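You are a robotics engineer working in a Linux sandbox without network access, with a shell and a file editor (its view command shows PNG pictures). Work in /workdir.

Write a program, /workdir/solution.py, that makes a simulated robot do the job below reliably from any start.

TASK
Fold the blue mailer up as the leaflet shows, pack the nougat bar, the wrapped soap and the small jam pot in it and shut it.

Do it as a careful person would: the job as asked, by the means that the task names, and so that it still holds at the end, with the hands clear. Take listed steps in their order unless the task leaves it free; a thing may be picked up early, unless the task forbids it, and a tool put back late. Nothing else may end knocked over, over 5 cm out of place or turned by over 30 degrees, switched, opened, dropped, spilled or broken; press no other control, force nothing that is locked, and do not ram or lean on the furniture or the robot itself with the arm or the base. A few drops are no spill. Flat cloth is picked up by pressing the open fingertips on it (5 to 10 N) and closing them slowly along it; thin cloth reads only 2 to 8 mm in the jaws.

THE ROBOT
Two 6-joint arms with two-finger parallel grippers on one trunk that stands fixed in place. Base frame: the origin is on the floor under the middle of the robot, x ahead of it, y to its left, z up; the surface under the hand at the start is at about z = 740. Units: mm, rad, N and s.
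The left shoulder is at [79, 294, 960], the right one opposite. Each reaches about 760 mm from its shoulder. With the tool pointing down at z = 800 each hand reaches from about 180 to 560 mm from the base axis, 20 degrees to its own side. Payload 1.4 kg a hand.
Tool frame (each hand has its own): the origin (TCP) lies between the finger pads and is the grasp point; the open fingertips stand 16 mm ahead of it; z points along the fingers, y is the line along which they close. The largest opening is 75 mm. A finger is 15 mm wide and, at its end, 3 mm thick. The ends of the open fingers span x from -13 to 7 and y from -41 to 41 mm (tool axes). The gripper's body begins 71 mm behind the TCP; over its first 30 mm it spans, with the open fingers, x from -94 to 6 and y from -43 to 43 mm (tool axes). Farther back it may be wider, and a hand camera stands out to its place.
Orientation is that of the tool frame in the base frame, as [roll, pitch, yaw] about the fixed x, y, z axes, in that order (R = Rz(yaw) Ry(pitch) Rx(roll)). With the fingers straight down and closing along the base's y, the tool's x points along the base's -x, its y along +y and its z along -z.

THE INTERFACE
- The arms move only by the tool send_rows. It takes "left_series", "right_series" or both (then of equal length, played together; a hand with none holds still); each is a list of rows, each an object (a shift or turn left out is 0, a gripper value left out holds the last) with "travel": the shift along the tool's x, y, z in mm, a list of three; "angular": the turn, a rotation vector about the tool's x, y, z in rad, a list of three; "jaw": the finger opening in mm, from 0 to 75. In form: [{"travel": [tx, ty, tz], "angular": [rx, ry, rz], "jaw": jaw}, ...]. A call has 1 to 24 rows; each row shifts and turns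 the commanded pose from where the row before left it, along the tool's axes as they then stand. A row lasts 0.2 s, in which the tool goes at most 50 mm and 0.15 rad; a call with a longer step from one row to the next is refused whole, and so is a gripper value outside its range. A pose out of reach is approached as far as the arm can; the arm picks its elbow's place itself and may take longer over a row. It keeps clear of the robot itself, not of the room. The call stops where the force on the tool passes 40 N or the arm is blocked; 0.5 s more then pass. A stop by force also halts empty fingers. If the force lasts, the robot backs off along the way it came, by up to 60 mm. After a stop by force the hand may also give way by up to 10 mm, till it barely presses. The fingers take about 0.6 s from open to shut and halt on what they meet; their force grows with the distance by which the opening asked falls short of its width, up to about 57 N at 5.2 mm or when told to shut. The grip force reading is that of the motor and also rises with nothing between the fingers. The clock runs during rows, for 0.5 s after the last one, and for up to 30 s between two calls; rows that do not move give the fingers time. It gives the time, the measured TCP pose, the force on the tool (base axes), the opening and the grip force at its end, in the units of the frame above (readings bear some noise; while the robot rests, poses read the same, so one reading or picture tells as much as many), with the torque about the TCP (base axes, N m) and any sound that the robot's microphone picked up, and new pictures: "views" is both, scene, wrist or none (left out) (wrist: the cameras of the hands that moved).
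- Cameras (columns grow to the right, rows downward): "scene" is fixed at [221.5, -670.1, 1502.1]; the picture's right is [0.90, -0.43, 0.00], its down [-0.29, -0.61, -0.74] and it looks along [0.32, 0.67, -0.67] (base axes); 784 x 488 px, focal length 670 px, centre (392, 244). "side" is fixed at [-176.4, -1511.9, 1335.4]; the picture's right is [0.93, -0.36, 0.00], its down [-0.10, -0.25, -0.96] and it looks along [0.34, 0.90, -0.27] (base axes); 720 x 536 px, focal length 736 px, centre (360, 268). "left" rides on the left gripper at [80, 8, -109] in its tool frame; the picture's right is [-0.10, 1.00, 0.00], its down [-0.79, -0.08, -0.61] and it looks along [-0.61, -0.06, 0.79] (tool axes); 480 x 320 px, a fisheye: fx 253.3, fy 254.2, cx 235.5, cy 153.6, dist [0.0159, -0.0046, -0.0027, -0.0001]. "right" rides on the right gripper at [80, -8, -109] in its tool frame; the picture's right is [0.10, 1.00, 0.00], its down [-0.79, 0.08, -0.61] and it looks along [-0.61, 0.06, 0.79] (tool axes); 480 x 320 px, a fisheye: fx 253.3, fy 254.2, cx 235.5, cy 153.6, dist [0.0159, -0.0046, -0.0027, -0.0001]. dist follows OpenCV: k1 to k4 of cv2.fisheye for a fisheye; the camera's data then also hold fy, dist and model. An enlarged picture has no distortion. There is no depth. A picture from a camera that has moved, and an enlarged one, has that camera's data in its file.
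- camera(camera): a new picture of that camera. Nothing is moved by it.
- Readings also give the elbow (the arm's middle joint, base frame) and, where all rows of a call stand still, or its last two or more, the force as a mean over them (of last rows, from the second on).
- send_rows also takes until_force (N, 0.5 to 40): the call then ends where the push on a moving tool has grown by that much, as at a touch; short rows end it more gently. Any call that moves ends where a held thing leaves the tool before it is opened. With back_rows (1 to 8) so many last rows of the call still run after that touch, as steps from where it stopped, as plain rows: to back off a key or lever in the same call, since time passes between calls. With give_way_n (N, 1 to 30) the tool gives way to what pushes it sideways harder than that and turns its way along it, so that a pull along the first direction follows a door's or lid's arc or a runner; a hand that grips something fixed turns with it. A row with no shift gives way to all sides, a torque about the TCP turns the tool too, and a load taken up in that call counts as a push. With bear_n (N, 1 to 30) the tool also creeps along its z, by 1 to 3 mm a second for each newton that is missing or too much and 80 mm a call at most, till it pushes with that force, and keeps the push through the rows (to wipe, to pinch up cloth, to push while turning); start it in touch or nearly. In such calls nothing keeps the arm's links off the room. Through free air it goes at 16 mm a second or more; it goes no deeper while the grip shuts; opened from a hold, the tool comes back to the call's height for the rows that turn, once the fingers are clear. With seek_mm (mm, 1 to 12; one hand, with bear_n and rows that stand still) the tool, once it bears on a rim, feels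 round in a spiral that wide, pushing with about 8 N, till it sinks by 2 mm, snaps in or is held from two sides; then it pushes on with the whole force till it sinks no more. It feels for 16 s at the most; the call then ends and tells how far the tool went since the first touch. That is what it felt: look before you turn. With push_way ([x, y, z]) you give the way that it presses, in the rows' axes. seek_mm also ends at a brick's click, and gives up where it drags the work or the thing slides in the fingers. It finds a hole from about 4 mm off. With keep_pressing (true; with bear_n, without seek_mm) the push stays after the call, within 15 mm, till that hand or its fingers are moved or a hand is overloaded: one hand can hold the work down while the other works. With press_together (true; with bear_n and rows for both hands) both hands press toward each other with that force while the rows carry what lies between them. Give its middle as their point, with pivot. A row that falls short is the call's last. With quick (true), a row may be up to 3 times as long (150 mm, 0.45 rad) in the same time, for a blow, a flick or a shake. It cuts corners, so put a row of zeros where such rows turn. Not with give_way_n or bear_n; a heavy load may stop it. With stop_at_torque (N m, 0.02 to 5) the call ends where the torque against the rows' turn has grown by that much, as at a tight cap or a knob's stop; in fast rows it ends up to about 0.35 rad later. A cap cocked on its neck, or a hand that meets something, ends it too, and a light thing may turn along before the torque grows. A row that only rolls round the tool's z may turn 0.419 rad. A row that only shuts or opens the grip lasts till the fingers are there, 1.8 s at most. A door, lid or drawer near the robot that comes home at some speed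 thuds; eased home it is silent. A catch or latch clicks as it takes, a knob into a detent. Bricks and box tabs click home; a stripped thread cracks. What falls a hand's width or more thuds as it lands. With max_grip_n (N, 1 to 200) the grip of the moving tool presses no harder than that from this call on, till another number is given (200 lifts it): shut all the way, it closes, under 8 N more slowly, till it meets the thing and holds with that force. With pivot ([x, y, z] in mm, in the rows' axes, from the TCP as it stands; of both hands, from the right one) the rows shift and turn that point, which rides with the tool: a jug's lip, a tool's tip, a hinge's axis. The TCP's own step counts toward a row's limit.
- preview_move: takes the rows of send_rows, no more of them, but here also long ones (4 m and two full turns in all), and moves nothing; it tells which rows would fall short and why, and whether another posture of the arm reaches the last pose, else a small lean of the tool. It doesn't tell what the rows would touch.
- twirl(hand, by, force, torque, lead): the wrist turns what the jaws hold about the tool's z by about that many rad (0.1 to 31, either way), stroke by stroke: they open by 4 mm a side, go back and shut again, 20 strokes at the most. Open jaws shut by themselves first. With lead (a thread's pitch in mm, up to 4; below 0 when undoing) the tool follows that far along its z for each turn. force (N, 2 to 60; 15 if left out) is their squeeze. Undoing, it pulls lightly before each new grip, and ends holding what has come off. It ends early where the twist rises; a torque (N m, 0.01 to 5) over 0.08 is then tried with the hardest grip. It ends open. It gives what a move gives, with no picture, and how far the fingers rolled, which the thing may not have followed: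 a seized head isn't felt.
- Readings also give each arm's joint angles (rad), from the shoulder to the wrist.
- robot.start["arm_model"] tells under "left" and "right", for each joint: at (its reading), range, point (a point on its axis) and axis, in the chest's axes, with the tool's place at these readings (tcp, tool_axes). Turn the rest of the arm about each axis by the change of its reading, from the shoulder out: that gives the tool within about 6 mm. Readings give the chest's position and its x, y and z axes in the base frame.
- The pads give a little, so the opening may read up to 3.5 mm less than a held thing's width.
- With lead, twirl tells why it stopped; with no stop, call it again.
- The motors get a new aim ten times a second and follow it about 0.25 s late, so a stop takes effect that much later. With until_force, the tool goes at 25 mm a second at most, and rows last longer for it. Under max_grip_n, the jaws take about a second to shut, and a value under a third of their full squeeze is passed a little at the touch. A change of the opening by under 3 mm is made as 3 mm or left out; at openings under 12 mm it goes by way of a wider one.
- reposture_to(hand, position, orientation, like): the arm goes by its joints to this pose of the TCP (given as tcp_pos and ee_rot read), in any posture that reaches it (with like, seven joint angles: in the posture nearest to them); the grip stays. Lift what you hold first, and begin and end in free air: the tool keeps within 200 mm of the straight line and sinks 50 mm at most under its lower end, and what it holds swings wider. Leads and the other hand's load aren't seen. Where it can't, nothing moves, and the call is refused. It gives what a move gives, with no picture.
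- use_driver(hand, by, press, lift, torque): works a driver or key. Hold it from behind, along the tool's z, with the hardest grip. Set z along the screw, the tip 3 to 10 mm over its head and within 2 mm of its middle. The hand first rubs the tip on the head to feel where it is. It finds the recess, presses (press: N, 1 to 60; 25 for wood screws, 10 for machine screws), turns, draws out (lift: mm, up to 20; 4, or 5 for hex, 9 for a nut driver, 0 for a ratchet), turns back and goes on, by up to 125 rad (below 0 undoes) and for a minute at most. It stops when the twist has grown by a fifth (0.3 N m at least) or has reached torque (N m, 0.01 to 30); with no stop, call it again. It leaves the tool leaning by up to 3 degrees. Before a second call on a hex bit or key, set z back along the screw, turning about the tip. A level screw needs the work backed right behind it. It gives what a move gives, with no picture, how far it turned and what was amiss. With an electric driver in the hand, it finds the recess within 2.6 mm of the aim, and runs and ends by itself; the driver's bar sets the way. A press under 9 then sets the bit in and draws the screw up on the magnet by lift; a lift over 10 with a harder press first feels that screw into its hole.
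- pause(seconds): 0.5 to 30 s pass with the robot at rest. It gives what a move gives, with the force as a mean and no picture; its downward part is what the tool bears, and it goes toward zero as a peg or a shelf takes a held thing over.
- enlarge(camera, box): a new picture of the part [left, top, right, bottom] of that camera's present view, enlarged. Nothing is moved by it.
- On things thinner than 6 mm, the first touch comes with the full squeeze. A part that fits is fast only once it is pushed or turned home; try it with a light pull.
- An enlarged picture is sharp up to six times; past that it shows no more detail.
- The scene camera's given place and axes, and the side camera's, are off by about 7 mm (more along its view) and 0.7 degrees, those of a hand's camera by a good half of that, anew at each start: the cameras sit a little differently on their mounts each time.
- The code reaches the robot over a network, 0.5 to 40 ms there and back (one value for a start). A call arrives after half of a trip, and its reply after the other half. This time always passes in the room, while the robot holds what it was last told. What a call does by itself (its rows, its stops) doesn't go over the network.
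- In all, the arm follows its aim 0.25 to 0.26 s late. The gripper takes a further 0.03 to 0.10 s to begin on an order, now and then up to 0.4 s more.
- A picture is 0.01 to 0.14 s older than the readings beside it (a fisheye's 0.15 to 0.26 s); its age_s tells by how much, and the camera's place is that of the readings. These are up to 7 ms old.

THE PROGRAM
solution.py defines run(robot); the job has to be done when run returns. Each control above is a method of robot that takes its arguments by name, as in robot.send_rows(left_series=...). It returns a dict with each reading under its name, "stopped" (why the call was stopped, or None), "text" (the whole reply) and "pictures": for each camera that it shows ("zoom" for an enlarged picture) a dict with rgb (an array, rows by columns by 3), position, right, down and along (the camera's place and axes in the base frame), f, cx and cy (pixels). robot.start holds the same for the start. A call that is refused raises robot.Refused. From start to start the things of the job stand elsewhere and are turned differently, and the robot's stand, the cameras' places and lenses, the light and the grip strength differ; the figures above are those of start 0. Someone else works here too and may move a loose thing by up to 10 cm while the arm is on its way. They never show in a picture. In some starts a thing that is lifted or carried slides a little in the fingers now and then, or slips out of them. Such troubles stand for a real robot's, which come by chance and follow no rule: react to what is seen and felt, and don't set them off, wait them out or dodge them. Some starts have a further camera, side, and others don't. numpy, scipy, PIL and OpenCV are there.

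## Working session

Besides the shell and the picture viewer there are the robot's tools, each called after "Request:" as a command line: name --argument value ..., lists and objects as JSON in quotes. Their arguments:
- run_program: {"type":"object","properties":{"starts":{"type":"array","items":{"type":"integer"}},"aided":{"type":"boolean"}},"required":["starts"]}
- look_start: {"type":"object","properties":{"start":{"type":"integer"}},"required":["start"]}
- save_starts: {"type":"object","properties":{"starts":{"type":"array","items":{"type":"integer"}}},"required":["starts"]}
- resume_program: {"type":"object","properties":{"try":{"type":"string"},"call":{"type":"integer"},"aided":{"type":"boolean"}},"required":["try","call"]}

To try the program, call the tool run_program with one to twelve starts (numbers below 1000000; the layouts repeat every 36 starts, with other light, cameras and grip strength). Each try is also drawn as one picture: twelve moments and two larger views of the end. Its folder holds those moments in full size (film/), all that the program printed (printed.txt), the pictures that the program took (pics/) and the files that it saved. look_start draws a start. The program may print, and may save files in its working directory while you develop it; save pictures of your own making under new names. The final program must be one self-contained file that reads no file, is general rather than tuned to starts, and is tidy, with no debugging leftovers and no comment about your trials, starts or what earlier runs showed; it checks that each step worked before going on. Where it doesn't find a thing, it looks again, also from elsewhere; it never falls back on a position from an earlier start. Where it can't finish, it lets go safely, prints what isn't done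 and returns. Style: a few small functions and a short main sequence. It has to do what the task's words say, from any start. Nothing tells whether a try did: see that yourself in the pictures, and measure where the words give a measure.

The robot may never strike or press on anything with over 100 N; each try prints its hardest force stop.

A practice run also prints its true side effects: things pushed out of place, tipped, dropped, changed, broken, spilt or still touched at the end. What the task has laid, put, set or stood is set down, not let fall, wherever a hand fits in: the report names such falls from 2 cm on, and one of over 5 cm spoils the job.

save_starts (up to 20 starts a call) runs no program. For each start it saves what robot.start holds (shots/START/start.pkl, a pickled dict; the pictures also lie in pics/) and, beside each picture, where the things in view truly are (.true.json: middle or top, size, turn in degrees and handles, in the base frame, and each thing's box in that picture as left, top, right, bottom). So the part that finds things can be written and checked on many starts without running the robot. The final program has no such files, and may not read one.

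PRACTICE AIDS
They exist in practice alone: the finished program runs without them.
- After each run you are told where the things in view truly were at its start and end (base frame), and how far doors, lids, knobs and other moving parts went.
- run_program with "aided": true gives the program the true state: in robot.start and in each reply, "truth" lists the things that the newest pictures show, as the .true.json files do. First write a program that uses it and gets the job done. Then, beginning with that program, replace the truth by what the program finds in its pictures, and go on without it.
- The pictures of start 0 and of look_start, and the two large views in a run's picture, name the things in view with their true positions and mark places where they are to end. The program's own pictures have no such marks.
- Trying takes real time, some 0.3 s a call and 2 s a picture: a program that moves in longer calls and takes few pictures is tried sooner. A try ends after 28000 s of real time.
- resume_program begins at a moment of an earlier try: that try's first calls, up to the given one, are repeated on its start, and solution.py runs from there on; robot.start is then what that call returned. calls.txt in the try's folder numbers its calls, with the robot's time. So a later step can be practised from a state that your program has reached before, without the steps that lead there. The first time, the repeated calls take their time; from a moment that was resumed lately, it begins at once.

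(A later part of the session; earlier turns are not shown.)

```bash
cd /workdir; cmp solution.py old/final117.py && echo same; cat src/e_pack.py; grep -n -E "camera|reposture" runs/117_start399/calls.txt | tail -22 | awk '{print $1,$2,$4}' | cut -d: -f2 | tr '\n' ';'; ls runs/117_start399/pics/*.png | tail -16 | xargs -n1 basename | tr '\n' ' '
```

```text
same
# ---------------------------------------------------------------- the goods

Good = namedtuple('Good', 'name length width height tint depth grip_height grip_force slot')
GOODS = (Good('nougat bar', 85, 30, 17, vec(-.10, -.30), 17, 7, 5.5, -3),
         Good('soap', 58, 40, 20, vec(-.31, -.04), 20, 11.5, 14, 40),
         Good('jam pot', 45, 45, 30, vec(-.06, .22), 6, 15, 14, -46))
WOOD = vec(.25, .44)
HANDY_SPOT = vec(400, 45, TABLE)


def footprint(good):
    if good.length == good.width:
        return np.array([rot(Z, angle) @ U for angle in range(0, 360, 15)]) * good.width / 2
    return np.array([(x * good.length / 2, y * good.width / 2, 0) for x, y in ((1, 1), (-1, 1), (-1, -1), (1, -1))])


def match_good(sight, good, middle, reach, cell, yaws):
    """The score and pose of the best match near middle: the good's tint within its outline, bare wood around."""
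    picture, camera = sight
    half, count = int(70 / cell), int(reach / cell)
    colours, seen = plan_view(picture, camera, middle[:2] - cell * (half + count), (2 * (half + count) + 1,) * 2, cell,
                              good.height)
    tint = -np.diff(np.log(colours + 6))
    wood = seen & (norm(tint - WOOD, axis=-1) < .2)
    if wood.mean() < .1:
        return 0, None
    tint -= np.median(tint[wood], 0)
    share = tint @ good.tint / (good.tint @ good.tint)
    alike = np.float32(seen * np.clip(share, 0, 1) * (norm(tint - share[..., None] * good.tint, axis=-1) < .14))
    bare = np.float32(seen & (norm(tint, axis=-1) < .1))
    eye, matches = camera[:3, 3] - (*middle[:2], TABLE + good.height), []
    for yaw in yaws if good.length > good.width else [0]:
        top = footprint(good) @ rot(Z, yaw).T
        outline = np.r_[top, top + (eye - top) * good.depth / (eye[2] + good.depth)][:, :2]
        shape = np.zeros((2 * half + 1,) * 2, 'f4')
        cv2.fillConvexPoly(shape, cv2.convexHull(np.int32((outline / cell + half) * 16)), 1, shift=4)
        ring = cv2.dilate(shape, np.ones((int(8 / cell) * 2 + 1,) * 2, 'u1')) - shape
        scores = (cv2.matchTemplate(alike, shape / shape.sum() - ring / ring.sum(), cv2.TM_CCORR)
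                  * (.4 + .6 * cv2.matchTemplate(bare, ring / ring.sum(), cv2.TM_CCORR)))
        _, score, _, place = cv2.minMaxLoc(scores)
        matches.append((score, *(middle[:2] + cell * (vec(*place) - count)), yaw))
    score, x, y, yaw = max(matches)
    return score, pose(rot(Z, yaw), (x, y, TABLE))


def refine_good(sight, good, place):
    return match_good(sight, good, place[:3, 3], 14, 1, heading(place[:, 0]) + np.arange(-12, 12.1, 1.5))


def find_good(sight, good, middles):
    """The score and pose of the good within some 60 mm of any of these places."""
    score, place = max((match_good(sight, good, middle, 60, 3, np.arange(0, 180, 10)) for middle in middles),
                       key=lambda match: match[0])
    return refine_good(sight, good, place) if score > 0 else (0, None)


def around(middle, along, across):
    return [middle + (x, y, 0) for x in along for y in across]


def survey_goods(bot, goods, turn):
    """Looks over the table from several places; gives the pose of each good that was found."""
    best = {good.name: (.35, None) for good in goods}
    for x, y, azimuth, lean in (270, 200, -20, 0), (400, 200, -60, 5), (490, 90, -10, 15), (380, 20, -80, 10):
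        bot.go(LEFT, tool_at(leaning(azimuth + turn, lean), (x, y, TABLE + 200)), jaw=75, max_grip_n=200)
        sight = bot.photograph(LEFT)
        for good in goods:
            match = find_good(sight, good, around(vec(200, -130, TABLE), range(0, 601, 100), range(0, 501, 100)))
            best[good.name] = max(best[good.name], match, key=lambda match: match[0])
        if min(score for score, _ in best.values()) > .55:
            break
    return {name: place for name, (_, place) in best.items() if place is not None}


def hand_is_clear(bot, goal, others):
    """Whether the open hand keeps off the tray and the other goods at that pose."""
    hull = apply(inv(bot.box) @ goal, [(x, y, z) for x, z in ((-100, -55), (10, -55), (55, -90), (100, -110))
                                       for y in (-45, 45)])
    tips = apply(goal, [(x, y, 10) for x in (-18, 12) for y in (-36, 36)])
    return (not np.all(abs(hull[:, :2]) < (70, 140), 1).any()
            and not any(np.all(abs(apply(inv(place), tips)[:, :2]) < (good.length / 2, good.width / 2), 1).any()
                        for good, place in others))


def hover_over(goal):
    return up(45) @ goal @ up(-30)


def plan_grasp(bot, good, place, others):
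    """A grasp from which the good can be set into its slot: the poses for taking and for leaving it."""
    arm, middle = bot.arms[LEFT], place[:3, 3]
    bearing = arm.bearing(middle)
    lengthwise = (heading(place[:, 0]) - bearing + 90) % 180 - 90
    turns = (0, -30, 30, -60, 60, -90) if good.length == good.width else [lengthwise]
    for lean in 32, 27, 37, 22:
        u = 1.6 * (lean - 32)
        ahead = np.clip(8 - u, -(good.length - good.width) / 2, (good.length - good.width) / 2) - 3
        for turn in turns:
            take = pose(rot(Z, bearing + turn), middle) @ tool_at(leaning(0, lean), (-ahead, 0, good.grip_height))
            ease = min(arm.ease([hover_over(take)]), arm.ease([take], least_elbow=.5))
            if ease > .1 and hand_is_clear(bot, take, others):
                return take, tool_at(leaning(0, lean), (u, good.slot, good.grip_height + CARD / 2 + .5))


def plan_drag(bot, good, place, others):
    """For a good that can't be packed as it lies: a grasp, if need be askew and by its near end, and its goal."""
    arm, middle, plans = bot.arms[LEFT], place[:3, 3], []
    bearing, homeward = arm.bearing(middle), arm.bearing(HANDY_SPOT)
    for axis, depth, width in (0, good.length, good.width), (1, good.width, good.length):
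        angle = (heading(place[:, axis]) - bearing + 90) % 180 - 90 if depth != width else 0
        bites = (25, 18, 13) if depth != width else (depth / 2 + 7,)
        for most, bite, lean in product((90, 45, 30, 20, 12), bites, (-15, -5, 10, 25, 37, 42, 47, 51, 54)):
            turn, tip = np.clip(angle, -most, most), vec(bite - depth / 2, 0, .45 * good.height)
            roll = np.clip(1.5 * (angle - turn), -20, 20)
            start = tool_at(leaning(bearing + turn, lean, roll=roll), middle + rot(Z, bearing + angle) @ tip)
            end = tool_at(leaning(homeward, lean, roll=roll),
                          HANDY_SPOT + rot(Z, homeward) @ (tip + 5 * min(lean, 0) * U))
            cost = abs(angle - turn) / 10 + (25 - bite) / 6 + abs(lean - 25) / 30 + max(0, lean - 47) / 5
            if width < 60 and (most == 90 or abs(angle) > most) and hand_is_clear(bot, start, others):
                plans.append((cost, start, end))
    least, best = np.inf, None
    for cost, *plan in sorted(plans, key=lambda plan: plan[0]):
        if cost < least and (ease := arm.ease(plan[:1])) > .03:
            cost += 4 * max(0, .25 - ease)
            if cost < least and arm.ease([hover_over(plan[0]), *plan]) > .03:
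                least, best = cost, plan
    return best


def see_again(bot, good, place):
    """The good's pose from a close look, or None if it is gone; a weaker match will do where it was seen before."""
    sight = bot.photograph(LEFT)
    near_score, near = refine_good(sight, good, place)
    score, found = find_good(sight, good, around(place[:3, 3], (0, -70, 70), (0, -70, 70)))
    return near if near_score > max(.25, score - .15) else found if score > .42 else None


def stayed(before, after):
    return abs(after[:2, 3] - before[:2, 3]).max() < 12 and abs(after[:, 0] @ before[:, 1]) < sin(10)


def holding(bot):
    return bot.opening(LEFT) > 12


def back_off(bot):
    """Opens the fingers and draws them out. At full stretch friction can read as a force that stops the arm."""
    above = hover_over(bot.arms[LEFT].goal)
    for _ in range(3):
        with suppress(Blocked):
            bot.go(LEFT, jaw=75)
            return bot.go(LEFT, above, step=15, max_grip_n=200)
    raise Stuck('the left hand could not back off')


def take_hold(bot, good, grasp, jaw):
    """Comes down round the good and shuts the fingers gently; tells whether it is in them."""
    def arrived():
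        return norm(apply(bot.measured(LEFT), TIP) - apply(grasp, TIP)) < 11

    with suppress(Blocked):
        bot.go(LEFT, up(23) @ grasp @ up(-12), grasp, jaw=jaw, step=12)
        if not arrived():
            bot.go(LEFT, *[grasp] * 8)
    with suppress(Blocked):
        if arrived():
            bot.go(LEFT, *[up(k / 7) @ grasp for k in range(7)], jaw=0, max_grip_n=good.grip_force)
            if holding(bot):
                return True
    back_off(bot)
    return False


def drag(bot, good, start, end):
    """Takes hold of the good and slides it over the table."""
    if take_hold(bot, good, start, 75):
        with suppress(Blocked):
            bot.go(LEFT, up(2) @ end, step=15, turn=3)
        back_off(bot)


def pack(bot, good, take, leave):
    """Takes the good, carries it low to the tray and sets it down in its slot; tells whether it got there."""
    beside = shift(-30, 175 - good.slot) @ leave
    if not take_hold(bot, good, take, good.width + 22):
        return False
    for goal, step in (up(28) @ take @ up(-10), 10), (bot.box @ up(36) @ beside, 25), (bot.box @ up(80) @ beside, 25):
        bot.go(LEFT, goal, step=step, turn=6)
        if not holding(bot):
            return False
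    bot.look(LEFT, {'lid': 2})
    bot.move(LEFT, shift(-8, 0, 80) @ leave, step=20)
    held = holding(bot)
    bot.move(LEFT, shift(0, 4, 30) @ leave, shift(0, 4, 16) @ leave, up(13) @ leave, up(8) @ leave, step=12)
    bot.move(LEFT, leave, leave, step=3)
    bot.move(LEFT, leave, leave, leave, up(10) @ leave, jaw=bot.opening(LEFT) + 5, step=5)
    bot.move(LEFT, up(60) @ leave, shift(-20, 0, 100) @ leave, up(120) @ beside, step=25)
    return held


def pack_goods(bot):
    """Packs the goods, those first that can be taken as they lie."""
    left, places = list(GOODS), {}
    for attempt in range(16):
        if any(good.name not in places for good in left):
            places.update(survey_goods(bot, [good for good in left if good.name not in places], attempt % 3 * 12))
        known = sorted(((good, places[good.name]) for good in left if good.name in places),
                       key=lambda pair: norm(pair[1][:3, 3] - bot.arms[LEFT].points[0]))
        if not known:
            continue

        def plan(planner, good, place):
            return planner(bot, good, place, [pair for pair in known if pair[0] is not good])

        planner, good, place, poses = next(((planner, *pair, poses) for planner in (plan_grasp, plan_drag)
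                                            for pair in known if (poses := plan(planner, *pair))), [None] * 4)
        if not poses:
            places.clear()
            continue
        bot.go(LEFT, hover_over(poses[0]), jaw=75, max_grip_n=200)
        del places[good.name]
        now = see_again(bot, good, place)
        if now is not None and not stayed(place, now):
            places[good.name] = now
        elif now is not None and planner is plan_drag:
            drag(bot, good, *(plan(planner, good, now) or poses))
        elif now is not None and pack(bot, good, *(plan(planner, good, now) or poses)):
            left = [other for other in left if other is not good]
        if not left:
            return
    raise Stuck('not packed: ' + ', '.join(good.name for good in left))


179 295.4 camera;188 306.1 camera;197 317.0 camera;240 387.1 reposture_to;242 388.2 camera;245 395.1 camera;248 398.5 camera;255 410.1 camera;263 423.6 camera;270 435.1 camera;278 450.4 camera;281 452.9 camera;284 455.8 camera;287 458.2 camera;290 460.7 camera;293 463.5 camera;296 466.0 camera;299 468.4 camera;302 471.3 camera;305 473.7 camera;308 476.2 camera;311 479.0 camera;286_left.png 293_left.png 302_left.png 309_left.png 318_left.png 321_left.png 324_left.png 327_left.png 330_left.png 334_left.png 337_left.png 340_left.png 343_left.png 346_left.png 349_left.png 352_left.png 
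```

View /workdir/runs/117_start399/film.png

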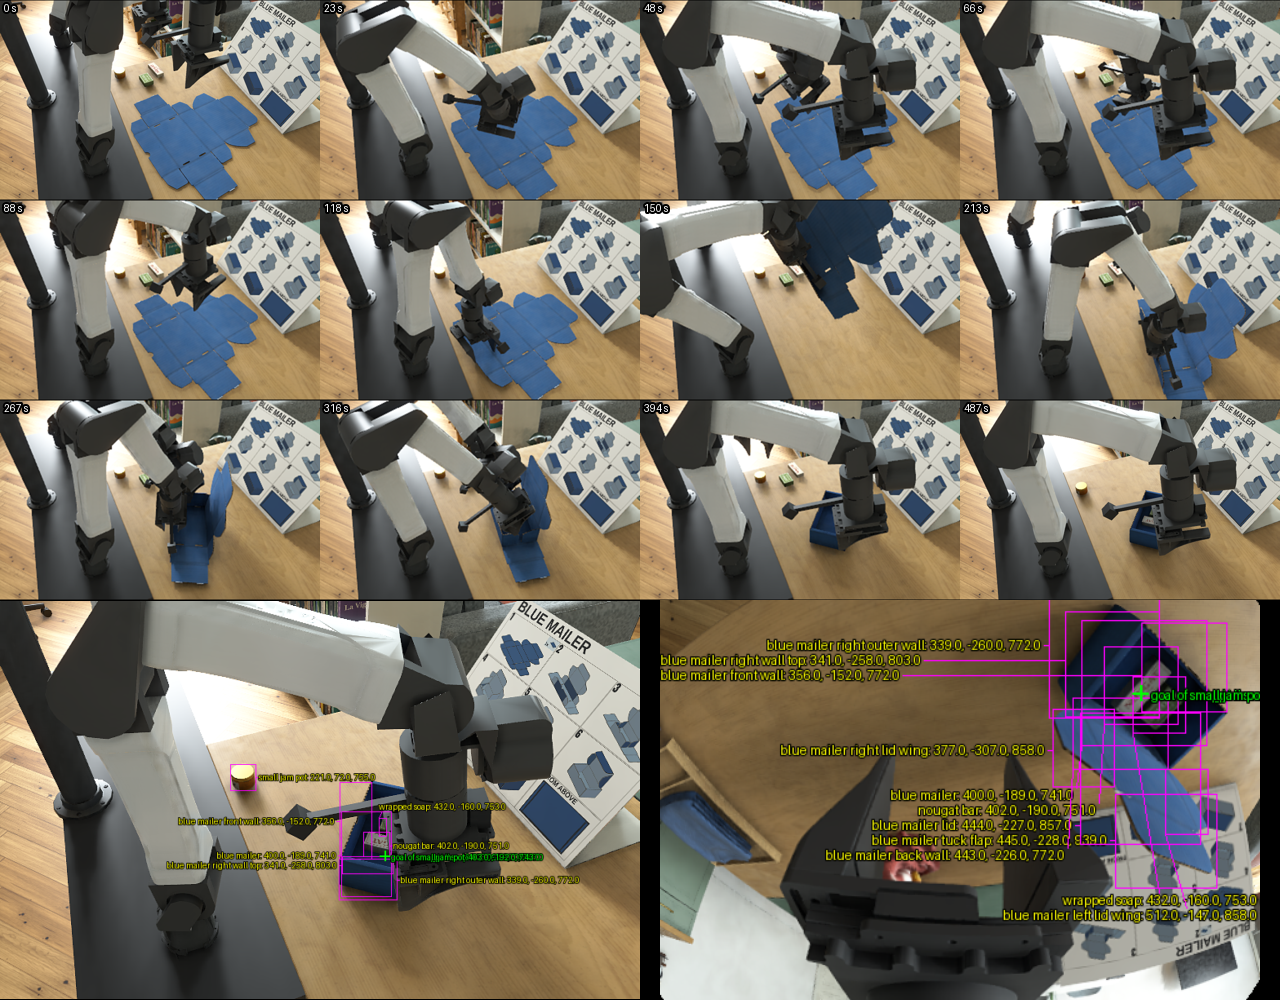

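```bash
cd /workdir && cmp solution.py old/final117.py && echo same && wc -l src/*.py && cat src/e_pack.py
```

```text
same
  178 src/a_geom.py
  191 src/b_vision.py
  347 src/c_robot.py
  463 src/d_fold.py
  233 src/e_pack.py
  103 src/f_close.py
   26 src/g_main.py
 1541 total
# ---------------------------------------------------------------- the goods

Good = namedtuple('Good', 'name length width height tint depth grip_height grip_force slot')
GOODS = (Good('nougat bar', 85, 30, 17, vec(-.10, -.30), 17, 7, 5.5, -3),
         Good('soap', 58, 40, 20, vec(-.31, -.04), 20, 11.5, 14, 40),
         Good('jam pot', 45, 45, 30, vec(-.06, .22), 6, 15, 14, -46))
WOOD = vec(.25, .44)
HANDY_SPOT = vec(400, 45, TABLE)


def footprint(good):
    if good.length == good.width:
        return np.array([rot(Z, angle) @ U for angle in range(0, 360, 15)]) * good.width / 2
    return np.array([(x * good.length / 2, y * good.width / 2, 0) for x, y in ((1, 1), (-1, 1), (-1, -1), (1, -1))])


def match_good(sight, good, middle, reach, cell, yaws):
    """The score and pose of the best match near middle: the good's tint within its outline, bare wood around."""
    picture, camera = sight
    half, count = int(70 / cell), int(reach / cell)
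    colours, seen = plan_view(picture, camera, middle[:2] - cell * (half + count), (2 * (half + count) + 1,) * 2, cell,
                              good.height)
    tint = -np.diff(np.log(colours + 6))
    wood = seen & (norm(tint - WOOD, axis=-1) < .2)
    if wood.mean() < .1:
        return 0, None
    tint -= np.median(tint[wood], 0)
    share = tint @ good.tint / (good.tint @ good.tint)
    alike = np.float32(seen * np.clip(share, 0, 1) * (norm(tint - share[..., None] * good.tint, axis=-1) < .14))
    bare = np.float32(seen & (norm(tint, axis=-1) < .1))
    eye, matches = camera[:3, 3] - (*middle[:2], TABLE + good.height), []
    for yaw in yaws if good.length > good.width else [0]:
        top = footprint(good) @ rot(Z, yaw).T
        outline = np.r_[top, top + (eye - top) * good.depth / (eye[2] + good.depth)][:, :2]
        shape = np.zeros((2 * half + 1,) * 2, 'f4')
        cv2.fillConvexPoly(shape, cv2.convexHull(np.int32((outline / cell + half) * 16)), 1, shift=4)
        ring = cv2.dilate(shape, np.ones((int(8 / cell) * 2 + 1,) * 2, 'u1')) - shape
        scores = (cv2.matchTemplate(alike, shape / shape.sum() - ring / ring.sum(), cv2.TM_CCORR)
                  * (.4 + .6 * cv2.matchTemplate(bare, ring / ring.sum(), cv2.TM_CCORR)))
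        _, score, _, place = cv2.minMaxLoc(scores)
        matches.append((score, *(middle[:2] + cell * (vec(*place) - count)), yaw))
    score, x, y, yaw = max(matches)
    return score, pose(rot(Z, yaw), (x, y, TABLE))


def refine_good(sight, good, place):
    return match_good(sight, good, place[:3, 3], 14, 1, heading(place[:, 0]) + np.arange(-12, 12.1, 1.5))


def find_good(sight, good, middles):
    """The score and pose of the good within some 60 mm of any of these places."""
    score, place = max((match_good(sight, good, middle, 60, 3, np.arange(0, 180, 10)) for middle in middles),
                       key=lambda match: match[0])
    return refine_good(sight, good, place) if score > 0 else (0, None)


def around(middle, along, across):
    return [middle + (x, y, 0) for x in along for y in across]


def survey_goods(bot, goods, turn):
    """Looks over the table from several places; gives the pose of each good that was found."""
    best = {good.name: (.35, None) for good in goods}
    for x, y, azimuth, lean in (270, 200, -20, 0), (400, 200, -60, 5), (490, 90, -10, 15), (380, 20, -80, 10):
        bot.go(LEFT, tool_at(leaning(azimuth + turn, lean), (x, y, TABLE + 200)), jaw=75, max_grip_n=200)
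        sight = bot.photograph(LEFT)
        for good in goods:
            match = find_good(sight, good, around(vec(200, -130, TABLE), range(0, 601, 100), range(0, 501, 100)))
            best[good.name] = max(best[good.name], match, key=lambda match: match[0])
        if min(score for score, _ in best.values()) > .55:
            break
    return {name: place for name, (_, place) in best.items() if place is not None}


def hand_is_clear(bot, goal, others):
    """Whether the open hand keeps off the tray and the other goods at that pose."""
    hull = apply(inv(bot.box) @ goal, [(x, y, z) for x, z in ((-100, -55), (10, -55), (55, -90), (100, -110))
                                       for y in (-45, 45)])
    tips = apply(goal, [(x, y, 10) for x in (-18, 12) for y in (-36, 36)])
    return (not np.all(abs(hull[:, :2]) < (70, 140), 1).any()
            and not any(np.all(abs(apply(inv(place), tips)[:, :2]) < (good.length / 2, good.width / 2), 1).any()
                        for good, place in others))


def hover_over(goal):
    return up(45) @ goal @ up(-30)


def plan_grasp(bot, good, place, others):
    """A grasp from which the good can be set into its slot: the poses for taking and for leaving it."""
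    arm, middle = bot.arms[LEFT], place[:3, 3]
    bearing = arm.bearing(middle)
    lengthwise = (heading(place[:, 0]) - bearing + 90) % 180 - 90
    turns = (0, -30, 30, -60, 60, -90) if good.length == good.width else [lengthwise]
    for lean in 32, 27, 37, 22:
        u = 1.6 * (lean - 32)
        ahead = np.clip(8 - u, -(good.length - good.width) / 2, (good.length - good.width) / 2) - 3
        for turn in turns:
            take = pose(rot(Z, bearing + turn), middle) @ tool_at(leaning(0, lean), (-ahead, 0, good.grip_height))
            ease = min(arm.ease([hover_over(take)]), arm.ease([take], least_elbow=.5))
            if ease > .1 and hand_is_clear(bot, take, others):
                return take, tool_at(leaning(0, lean), (u, good.slot, good.grip_height + CARD / 2 + .5))


def plan_drag(bot, good, place, others):
    """For a good that can't be packed as it lies: a grasp, if need be askew and by its near end, and its goal."""
    arm, middle, plans = bot.arms[LEFT], place[:3, 3], []
    bearing, homeward = arm.bearing(middle), arm.bearing(HANDY_SPOT)
    for axis, depth, width in (0, good.length, good.width), (1, good.width, good.length):
        angle = (heading(place[:, axis]) - bearing + 90) % 180 - 90 if depth != width else 0
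        bites = (25, 18, 13) if depth != width else (depth / 2 + 7,)
        for most, bite, lean in product((90, 45, 30, 20, 12), bites, (-15, -5, 10, 25, 37, 42, 47, 51, 54)):
            turn, tip = np.clip(angle, -most, most), vec(bite - depth / 2, 0, .45 * good.height)
            roll = np.clip(1.5 * (angle - turn), -20, 20)
            start = tool_at(leaning(bearing + turn, lean, roll=roll), middle + rot(Z, bearing + angle) @ tip)
            end = tool_at(leaning(homeward, lean, roll=roll),
                          HANDY_SPOT + rot(Z, homeward) @ (tip + 5 * min(lean, 0) * U))
            cost = abs(angle - turn) / 10 + (25 - bite) / 6 + abs(lean - 25) / 30 + max(0, lean - 47) / 5
            if width < 60 and (most == 90 or abs(angle) > most) and hand_is_clear(bot, start, others):
                plans.append((cost, start, end))
    least, best = np.inf, None
    for cost, *plan in sorted(plans, key=lambda plan: plan[0]):
        if cost < least and (ease := arm.ease(plan[:1])) > .03:
            cost += 4 * max(0, .25 - ease)
            if cost < least and arm.ease([hover_over(plan[0]), *plan]) > .03:
                least, best = cost, plan
    return best


def see_again(bot, good, place):
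    """The good's pose from a close look, or None if it is gone; a weaker match will do where it was seen before."""
    sight = bot.photograph(LEFT)
    near_score, near = refine_good(sight, good, place)
    score, found = find_good(sight, good, around(place[:3, 3], (0, -70, 70), (0, -70, 70)))
    return near if near_score > max(.25, score - .15) else found if score > .42 else None


def stayed(before, after):
    return abs(after[:2, 3] - before[:2, 3]).max() < 12 and abs(after[:, 0] @ before[:, 1]) < sin(10)


def holding(bot):
    return bot.opening(LEFT) > 12


def back_off(bot):
    """Opens the fingers and draws them out. At full stretch friction can read as a force that stops the arm."""
    above = hover_over(bot.arms[LEFT].goal)
    for _ in range(3):
        with suppress(Blocked):
            bot.go(LEFT, jaw=75)
            return bot.go(LEFT, above, step=15, max_grip_n=200)
    raise Stuck('the left hand could not back off')


def take_hold(bot, good, grasp, jaw):
    """Comes down round the good and shuts the fingers gently; tells whether it is in them."""
    def arrived():
        return norm(apply(bot.measured(LEFT), TIP) - apply(grasp, TIP)) < 11

    with suppress(Blocked):
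        bot.go(LEFT, up(23) @ grasp @ up(-12), grasp, jaw=jaw, step=12)
        if not arrived():
            bot.go(LEFT, *[grasp] * 8)
    with suppress(Blocked):
        if arrived():
            bot.go(LEFT, *[up(k / 7) @ grasp for k in range(7)], jaw=0, max_grip_n=good.grip_force)
            if holding(bot):
                return True
    back_off(bot)
    return False


def drag(bot, good, start, end):
    """Takes hold of the good and slides it over the table."""
    if take_hold(bot, good, start, 75):
        with suppress(Blocked):
            bot.go(LEFT, up(2) @ end, step=15, turn=3)
        back_off(bot)


def pack(bot, good, take, leave):
    """Takes the good, carries it low to the tray and sets it down in its slot; tells whether it got there."""
    beside = shift(-30, 175 - good.slot) @ leave
    if not take_hold(bot, good, take, good.width + 22):
        return False
    for goal, step in (up(28) @ take @ up(-10), 10), (bot.box @ up(36) @ beside, 25), (bot.box @ up(80) @ beside, 25):
        bot.go(LEFT, goal, step=step, turn=6)
        if not holding(bot):
            return False
    bot.look(LEFT, {'lid': 2})
    bot.move(LEFT, shift(-8, 0, 80) @ leave, step=20)
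    held = holding(bot)
    bot.move(LEFT, shift(0, 4, 30) @ leave, shift(0, 4, 16) @ leave, up(13) @ leave, up(8) @ leave, step=12)
    bot.move(LEFT, leave, leave, step=3)
    bot.move(LEFT, leave, leave, leave, up(10) @ leave, jaw=bot.opening(LEFT) + 5, step=5)
    bot.move(LEFT, up(60) @ leave, shift(-20, 0, 100) @ leave, up(120) @ beside, step=25)
    return held


def pack_goods(bot):
    """Packs the goods, those first that can be taken as they lie."""
    left, places = list(GOODS), {}
    for attempt in range(16):
        if any(good.name not in places for good in left):
            places.update(survey_goods(bot, [good for good in left if good.name not in places], attempt % 3 * 12))
        known = sorted(((good, places[good.name]) for good in left if good.name in places),
                       key=lambda pair: norm(pair[1][:3, 3] - bot.arms[LEFT].points[0]))
        if not known:
            continue

        def plan(planner, good, place):
            return planner(bot, good, place, [pair for pair in known if pair[0] is not good])

        planner, good, place, poses = next(((planner, *pair, poses) for planner in (plan_grasp, plan_drag)
                                            for pair in known if (poses := plan(planner, *pair))), [None] * 4)
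        if not poses:
            places.clear()
            continue
        bot.go(LEFT, hover_over(poses[0]), jaw=75, max_grip_n=200)
        del places[good.name]
        now = see_again(bot, good, place)
        if now is not None and not stayed(place, now):
            places[good.name] = now
        elif now is not None and planner is plan_drag:
            drag(bot, good, *(plan(planner, good, now) or poses))
        elif now is not None and pack(bot, good, *(plan(planner, good, now) or poses)):
            left = [other for other in left if other is not good]
        if not left:
            return
    raise Stuck('not packed: ' + ', '.join(good.name for good in left))
```

```bash
cd /workdir && tail -30 runs/117_start399/printed.txt; ls runs/117_start399 | head -30; tail -45 runs/117_start399/calls.txt | cut -c1-160
```

```text
Stopped: not packed: jam pot. Not done: packing the goods, shutting the lid
calls.txt
film
film.png
pics
printed.txt
solution.py
273 441.5 s send_rows
274 443.3 s send_rows
275 446.6 s send_rows
276 449.4 s send_rows
277 450.4 s pause
278 450.4 s camera
279 451.8 s send_rows
280 452.9 s pause
281 452.9 s camera
282 454.7 s send_rows
283 455.7 s pause
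284 455.8 s camera
285 457.2 s send_rows
286 458.2 s pause
287 458.2 s camera
288 459.6 s send_rows
289 460.6 s pause
290 460.7 s camera
291 462.5 s send_rows
292 463.5 s pause
293 463.5 s camera
294 464.9 s send_rows
295 465.9 s pause
296 466.0 s camera
297 467.3 s send_rows
298 468.4 s pause
299 468.4 s camera
300 470.2 s send_rows
301 471.2 s pause
302 471.3 s camera
303 472.7 s send_rows
304 473.7 s pause
305 473.7 s camera
306 475.1 s send_rows
307 476.1 s pause
308 476.2 s camera
309 477.9 s send_rows
310 479.0 s pause
311 479.0 s camera
312 481.0 s send_rows
313 482.8 s send_rows
314 483.5 s send_rows
315 485.3 s send_rows
316 486.0 s send_rows
317 487.2 s send_rows
```

```bash
cd /workdir && cat src/c_robot.py
```

```text
# ---------------------------------------------------------------- the arms

TIP = vec(-1.5, 0, 16)
SAG = np.radians([0, .06, 0, .46, .3, 0])
GIVE = SAG + 1 / vec(200, 280, 240, 20, 14, 10)
FLAW_SPREAD = np.r_[200 * np.radians([.5, .7, .7, 3, 2, 4]), [1] * 3, [6] * 3, [1.4] * 3, [10] * 3]
SIX = [0, 1, 3, 4, 5, 6]
STRAIGHT_ELBOW = .42


class Blocked(Stuck):
    """A move was stopped by force."""


def read_pose(reply, hand):
    return pose(Rotation.from_euler('xyz', reply[hand + '_ee_rot']).as_matrix(), reply[hand + '_tcp_pos'])


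def read_joints(reply, hand):
    return np.array(reply[hand + '_joint angles'])[SIX]


def facing(way, camera_side):
    """The tool's axes with the fingers along way and the camera toward camera_side."""
    z = way / norm(way)
    y = np.cross(z, camera_side) / norm(np.cross(z, camera_side))
    return np.stack([np.cross(y, z), y, z], 1)


def leaning(azimuth, lean=0, tilt=0, roll=0):
    """The tool's axes, pointing down and by lean toward azimuth, with the camera behind."""
    return rot(Z, azimuth) @ rot(V, -lean) @ rot(U, tilt) @ rot(Z, roll) @ facing(-Z, -U)


def tool_at(axes, place, point=TIP):
    """The tool's pose that brings its point to the place."""
    return pose(axes, np.asarray(place, float) - axes @ point)


def fingertip(side, opening):
    return TIP + side * opening / 2 * V


def trunk_room(tool):
    """How far the camera, the gripper's sides and the wrist keep from the trunk, whose lower part juts out."""
    x, _, z = apply(tool, [(80, 0, -109), (0, 43, -85), (0, -43, -85), (0, 43, 0), (0, -43, 0), (0, 0, -240)]).T
    return np.maximum(x - 183, np.minimum(z - 880, x - 125)).min()


class Arm:
    """An arm's kinematics, the flaws of its readings (joints, camera, shoulder) and its present aim."""

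    def __init__(self, start, hand):
        model, chest = start['arm_model'][hand], np.array(start['chest position'])
        self.rest, self.limits = np.array(model['at'])[SIX], np.array(model['range'])[SIX]
        self.limits[2, 0] = STRAIGHT_ELBOW
        self.points, self.axes = np.array(model['point'])[SIX] + chest, np.array(model['axis'])[SIX]
        self.axes /= norm(self.axes, axis=1)[:, None]
        self.tool = pose(Rotation.from_matrix(np.array(model['tool_axes']).T).as_matrix(), model['tcp'] + chest)
        self.hand, self.flaws, self.tip_offset = hand, np.zeros(18), np.zeros(3)
        self.mount = inv(read_pose(start, hand)) @ camera_pose(start['pictures'][hand])
        self.goal, self.sent, self.push = read_pose(start, hand), read_pose(start, hand), np.zeros(3)
        self.adrift = False

    def forward(self, joints):
        """The tool's pose, and a point and the way of each joint's axis."""
        frame, points, axes = np.eye(4), [], []
        for point, axis, angle in zip(self.points, self.axes, np.degrees(joints - self.rest)):
            points.append(apply(frame, point))
            axes.append(frame[:3, :3] @ axis)
            frame = frame @ about(point, axis, angle)
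        return frame @ self.tool, np.array(points), np.array(axes)

    def inverse(self, target, joints):
        for _ in range(30):
            tool, points, axes = self.forward(joints)
            error = np.r_[target[:3, 3] - tool[:3, 3], 200 * rotvec(target @ inv(tool))]
            if norm(error) < .05:
                break
            jac = np.vstack([np.cross(axes, tool[:3, 3] - points).T, 200 * axes.T])
            change = np.linalg.solve(jac.T @ jac + 25 * np.eye(6), jac.T @ error)
            joints = np.clip(joints + change * min(1, .5 / (abs(change).max() + 1e-9)), *self.limits.T)
        return joints, norm(error)

    def sagged(self, joints):
        """The joints' angles with the wrist's bending under the hand's weight."""
        tool, points, axes = self.forward(joints)
        moment = .7 * apply(tool, (-44, 0, -100)) + .35 * points[5] + .45 * points[4] - 1.5 * points
        return joints + SAG * (np.cross(moment, -9.81e-3 * Z) * axes).sum(1)

    def true_camera(self, sagged, carried, flaws):
        wrist = self.forward(sagged + flaws[:6] / 200)[0]
        shoulder = shift(*self.points[0]) @ untwist(flaws[12:]) @ shift(*-self.points[0])
        return shoulder @ wrist @ carried @ untwist(flaws[6:12])

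    def true_tool(self, joints, read=None):
        carried = self.mount if read is None else inv(self.forward(joints)[0]) @ read @ self.mount
        return self.true_camera(self.sagged(joints), carried, self.flaws) @ inv(self.mount) @ shift(*self.tip_offset)

    def command(self, goal, push, joints):
        """The pose to ask for so that the tool truly is at the goal and pushes there with that force."""
        asked = goal
        for _ in range(3):
            joints, miss = self.inverse(asked, joints)
            tool, points, axes = self.forward(joints)
            asked = goal @ inv(self.true_tool(joints)) @ tool
        torques = np.cross(axes, apply(tool, TIP) - points) @ push / 1000
        return self.forward(joints + GIVE * torques)[0] @ inv(tool) @ asked, joints, miss

    def jammed(self, joints, target):
        """Whether the wrist was pushed past its range, from where it follows no rows even to a target in reach."""
        return (joints != np.clip(joints, *self.limits.T))[3:].any() and self.inverse(target, joints)[1] < 1

    def bearing(self, place):
        return heading(place[:2] - self.points[0, :2])

    def ease(self, goals, least_elbow=0):
        """How far these poses keep from the joints' ends and from the trunk; below 0 they are out of reach."""
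        joints, worst = vec(-np.radians(self.bearing(goals[0][:3, 3])), 1, 1.2, .5, 1.57, 0), 1
        for goal in goals:
            asked, joints, miss = self.command(goal, np.zeros(3), joints)
            worst = min(worst, trunk_room(asked) / 150, joints[2] - least_elbow,
                        abs(joints[:, None] - self.limits).min() - miss / 50)
        return worst


class Bot:
    """The robot, with what it knows of the mailer: its pose (box) and the angles of its creases (folds)."""

    def __init__(self, robot):
        self.robot, self.reply = robot, robot.start
        self.arms = {hand: Arm(robot.start, hand) for hand in SIDE}
        self.box, self.folds, self.clicks = np.eye(4), {}, 0

    def opening(self, hand):
        return self.reply[hand + '_grip_width']

    def measured(self, hand):
        return self.arms[hand].true_tool(read_joints(self.reply, hand), read_pose(self.reply, hand))

    def lag(self, hand):
        """How far the fingertips have stayed off their aim."""
        return norm(apply(self.measured(hand), TIP) - apply(self.arms[hand].goal, TIP))

    def aim(self, hand):
        """The hand's present aim in the mailer's frame."""
        return inv(self.box) @ self.arms[hand].goal

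    def move(self, hand, *goals, **how):
        """Like go, with the poses in the mailer's frame."""
        self.go(hand, *[self.box @ goal for goal in goals], **how)

    def press(self, hand, *goals, **how):
        """Like move, for a push that a stop by force may end."""
        with suppress(Blocked):
            self.move(hand, *goals, **how)

    def go(self, hand, *goals, jaw=None, push=(0, 0, 0), step=40, turn=7, **options):
        """Moves through true poses; jaw is one opening or one for each pose, push a force in the mailer's axes."""
        arm, way = self.arms[hand], []
        goals, push = goals or [arm.goal], self.box[:3, :3] @ push
        jaws = np.broadcast_to(np.array(jaw, float), len(goals))
        for k, goal in enumerate(goals):
            count = max(steps_between(arm.goal, goal, step, turn), 1 + (not way and norm(push - arm.push) > 1))
            for part in np.arange(1, count + 1) / count:
                way.append((blend(arm.goal, goal, part), jaws[k] * part + jaws[max(k - 1, 0)] * (1 - part)))
            arm.goal = goal
        ticks, joints = [], read_joints(self.reply, hand)
        for k, (goal, opening) in enumerate(way):
            force = arm.push + (push - arm.push) * min(1, (k + 1) / min(len(way), 3))
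            asked, joints, _ = arm.command(goal, force, joints)
            ticks.append((asked, opening))
        arm.push = push
        self.send(hand, ticks, options)

    def send(self, hand, ticks, options, again=2):
        """Sends commanded poses with openings; a stop that isn't by force is passed. The other hand keeps its aim."""
        arm, other, played, rows = self.arms[hand], self.arms[OTHER[hand]], [], []
        while ticks and len(rows) < 24:
            target, opening = ticks[0]
            count = steps_between(arm.sent, target, 49, 8.3)
            played.append((blend(arm.sent, target, 1 / count), opening))
            step, arm.sent = inv(arm.sent) @ played[-1][0], played[-1][0]
            rows.append({'travel': step[:3, 3].tolist(), 'angular': rotvec(step).tolist()})
            if not np.isnan(opening):
                rows[-1]['jaw'] = float(np.clip(opening, 0, 75))
            ticks = ticks[count == 1:]
        resting = read_pose(self.reply, other.hand)
        self.reply = self.robot.send_rows(**{hand + '_series': rows}, **options)
        text, stopped = self.reply['text'], self.reply['stopped']
        self.clicks += sum(line.count('click') for line in text.splitlines() if line.startswith('heard'))
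        if stopped or 'out of reach' in text:
            arm.sent, arm.adrift = read_pose(self.reply, hand), True
            row = re.search(r'row (\d+)', stopped or '')
            ticks = played[int(row[1]) - 1 if row else -1:] + ticks
            again -= 1
        if stopped:
            held, other.sent, other.adrift = other.sent, resting, True
            if again >= -1:
                self.send(other.hand, [(held, np.nan)], {}, -1)
            if 'left the tool' not in stopped:
                arm.goal, arm.push = self.measured(hand), np.zeros(3)
                raise Blocked(f'the {hand} hand met something')
        elif 'out of reach' in text and arm.jammed(read_joints(self.reply, hand), ticks[0][0]):
            self.reposture(hand, ticks[0][0])
        if ticks and again >= 0:
            self.send(hand, ticks, options, again)

    def park(self, hand, **how):
        self.go(hand, tool_at(leaning(20 * SIDE[hand], 10), (290, SIDE[hand] * 400, 950)), **how)

    def reposture(self, hand, target):
        """After a stop the commanded pose is known only roughly; in free air a move by the joints sets it anew."""
        arm = self.arms[hand]
        if arm.adrift and not arm.push.any():
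            with suppress(self.robot.Refused):
                self.reply = self.robot.reposture_to(
                    hand=hand, position=target[:3, 3].tolist(), like=list(self.reply[hand + '_joint angles']),
                    orientation=Rotation.from_matrix(target[:3, :3]).as_euler('xyz').tolist())
                arm.sent, arm.adrift = target, False

    def photograph(self, hand):
        """A picture from the hand's camera, with that camera's true pose."""
        self.reposture(hand, self.arms[hand].sent)
        self.reply = self.robot.pause(seconds=.5)
        arm, joints = self.arms[hand], read_joints(self.reply, hand)
        picture = self.robot.camera(camera=hand)['pictures'][hand]
        carried = inv(arm.forward(joints)[0]) @ camera_pose(picture)
        return picture, arm.true_camera(arm.sagged(joints), carried, arm.flaws)

    def look(self, hand, loose={}, slack=5, shifts=(0,)):
        """Brings the mailer's pose and the loose folds up to date from the hand's camera; fits from each shift."""
        def merit(fit):
            return fit[0] - .2 * norm(twist(inv(box) @ camera @ inv(fit[1])))

        picture, camera = self.photograph(hand)
        box, spread = on_table(*self.box[:2, 3], heading(self.box[:, 0])), vec(2, 2, 2 * slack, slack, slack, 1.5)
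        starts = [(box @ shift(u), self.folds) for u in shifts]
        starts += [(box, {**self.folds, name: self.folds.get(name, 0) + s * loose[name]})
                   for name in loose for s in (-1, 1) if loose[name] >= 8]
        starts.append((follow_mailer(picture, camera, box, self.folds), self.folds))
        fit = max((fit_mailer(picture, inv(at) @ camera, folds, spread, loose) for at, folds in starts), key=merit)
        if merit(fit) >= 34:
            self.box, self.folds = camera @ inv(fit[1]), fit[2]
        return merit(fit) >= 34


# ---------------------------------------------------------------- calibration

def measure_blank(bot, hand, sights):
    """Fits the flat blank in the hand's picture and adds that sight to the list."""
    picture, camera = bot.photograph(hand)
    arm, joints = bot.arms[hand], read_joints(bot.reply, hand)
    found = find_blank([(picture, camera)], heading(bot.box[:, 0]) + np.arange(-24, 25, 2))
    count, view, _, information = max((fit_mailer(picture, inv(box) @ camera, {}, np.full(6, 100), {})
                                       for box in (bot.box, found) if box is not None), key=lambda fit: fit[0])
    if count >= 60:
        doubt = .4 * np.linalg.inv(information) + np.diag([.6] * 3 + [.7] * 3) ** 2
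        carried = inv(arm.forward(joints)[0]) @ camera_pose(picture)
        sights.append((hand, arm.sagged(joints), carried, view, np.linalg.cholesky(np.linalg.inv(doubt)).T))


def solve_flaws(bot, sights):
    """Finds the blank's pose and both arms' flaws from all sights; gives each sight's misfit."""
    def unpack(x):
        return on_table(x[0], x[1], x[2] / 3), {LEFT: x[3:21], RIGHT: x[21:]}

    def residual(x):
        box, flaws = unpack(x)
        misfits = [weight @ twist(inv(box @ view) @ bot.arms[hand].true_camera(sagged, carried, flaws[hand]))
                   for hand, sagged, carried, view, weight in sights]
        return np.concatenate([x[3:] / np.tile(FLAW_SPREAD, 2)] + misfits)

    x = np.r_[bot.box[:2, 3], 3 * heading(bot.box[:, 0]), bot.arms[LEFT].flaws, bot.arms[RIGHT].flaws]
    x = least_squares(residual, x, 2)[0]
    bot.box, flaws = unpack(x)
    for hand in SIDE:
        bot.arms[hand].flaws = flaws[hand]
    return norm(residual(x)[36:].reshape(-1, 6), axis=1)


def first_in_reach(arm, goals):
    return next((goal for goal in goals if arm.ease([goal]) > .08), None)


def measure_tips(bot, hand):
    """Brings the fingertips so near the blank that they show against it, and finds their true places."""
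    arm, offsets = bot.arms[hand], []
    ray = TIP - arm.mount[:3, 3]
    for u, v, height in (0, 30, 50), (14, 18, 42), (-14, 6, 46):
        behind = apply(bot.box, (u, v * SIDE[hand], 0))
        turns = [leaning(arm.bearing(behind), lean) for lean in range(0, 45, 5)]
        goal = first_in_reach(arm, [tool_at(axes, behind + axes @ ray * height / (axes[2] @ ray)) for axes in turns])
        if goal is not None:
            bot.go(hand, goal, jaw=75)
            bot.reply = bot.robot.pause(seconds=.5)
            picture = bot.robot.enlarge(camera=hand, box=[145, 90, 335, 170])['pictures']['zoom']
            camera = inv(read_pose(bot.reply, hand)) @ camera_pose(picture)
            offsets.append(find_tips(picture, camera, bot.opening(hand)))
    offsets = [offset for offset in offsets if offset is not None]
    if offsets:
        arm.tip_offset = np.median(offsets, 0)
    return bool(offsets)


def survey_blank(bot, hand, sights):
    """Looks at the blank in several postures; tells whether the sights agree, but for one at the most."""
    arm, known, spare = bot.arms[hand], len(sights), 1
    middle = apply(bot.box, (20, np.clip(150 * SIDE[hand] - bot.box[1, 3], -60, 60), 0))
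    for lean, tilt, roll, height in ((10, 0, 0, 170), (10, 20, 70, 120), (35, 0, 60, 130), (40, -15, -10, 90),
                                     (30, 10, -70, 130), (0, -20, -70, 110), (0, 0, 0, 80)):
        turns = [leaning(arm.bearing(middle), lean + extra, tilt, roll) for extra in sorted(range(-30, 50, 5), key=abs)]
        goal = first_in_reach(arm, [pose(axes, middle + height * (Z - axes[:, 2] * (1, 1, 0))) for axes in turns])
        if goal is not None:
            bot.go(hand, goal, jaw=75)
            measure_blank(bot, hand, sights)
            while (misfits := solve_flaws(bot, sights)).max(initial=0) > 8:
                if not spare or len(sights) == known:
                    return False
                del sights[known + misfits[known:].argmax()]
                spare -= 1
    return sum(sight[0] == hand for sight in sights) >= 5 and measure_tips(bot, hand)


def calibrate(bot):
    """Learns where the hands truly are, with the flat blank as the target; starts anew if that was moved."""
    views = [(picture, camera_pose(picture)) for picture in bot.robot.start['pictures'].values()]
    for _ in range(3):
        found, sights = find_blank(views, range(-90, 91, 3)), []
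        if found is not None:
            bot.box = found
            for hand in SIDE:
                measure_blank(bot, hand, sights)
            solve_flaws(bot, sights)
            bot.park(LEFT)
            if survey_blank(bot, RIGHT, sights):
                bot.park(RIGHT)
                if survey_blank(bot, LEFT, sights):
                    bot.park(LEFT)
                    return
        for hand in SIDE:
            bot.arms[hand].flaws = np.zeros(18)
            bot.go(hand, tool_at(leaning(-20 * SIDE[hand]), (320, SIDE[hand] * 170, 950)))
        views = [bot.photograph(hand) for hand in SIDE]
    raise Stuck('the flat mailer was not found')
```

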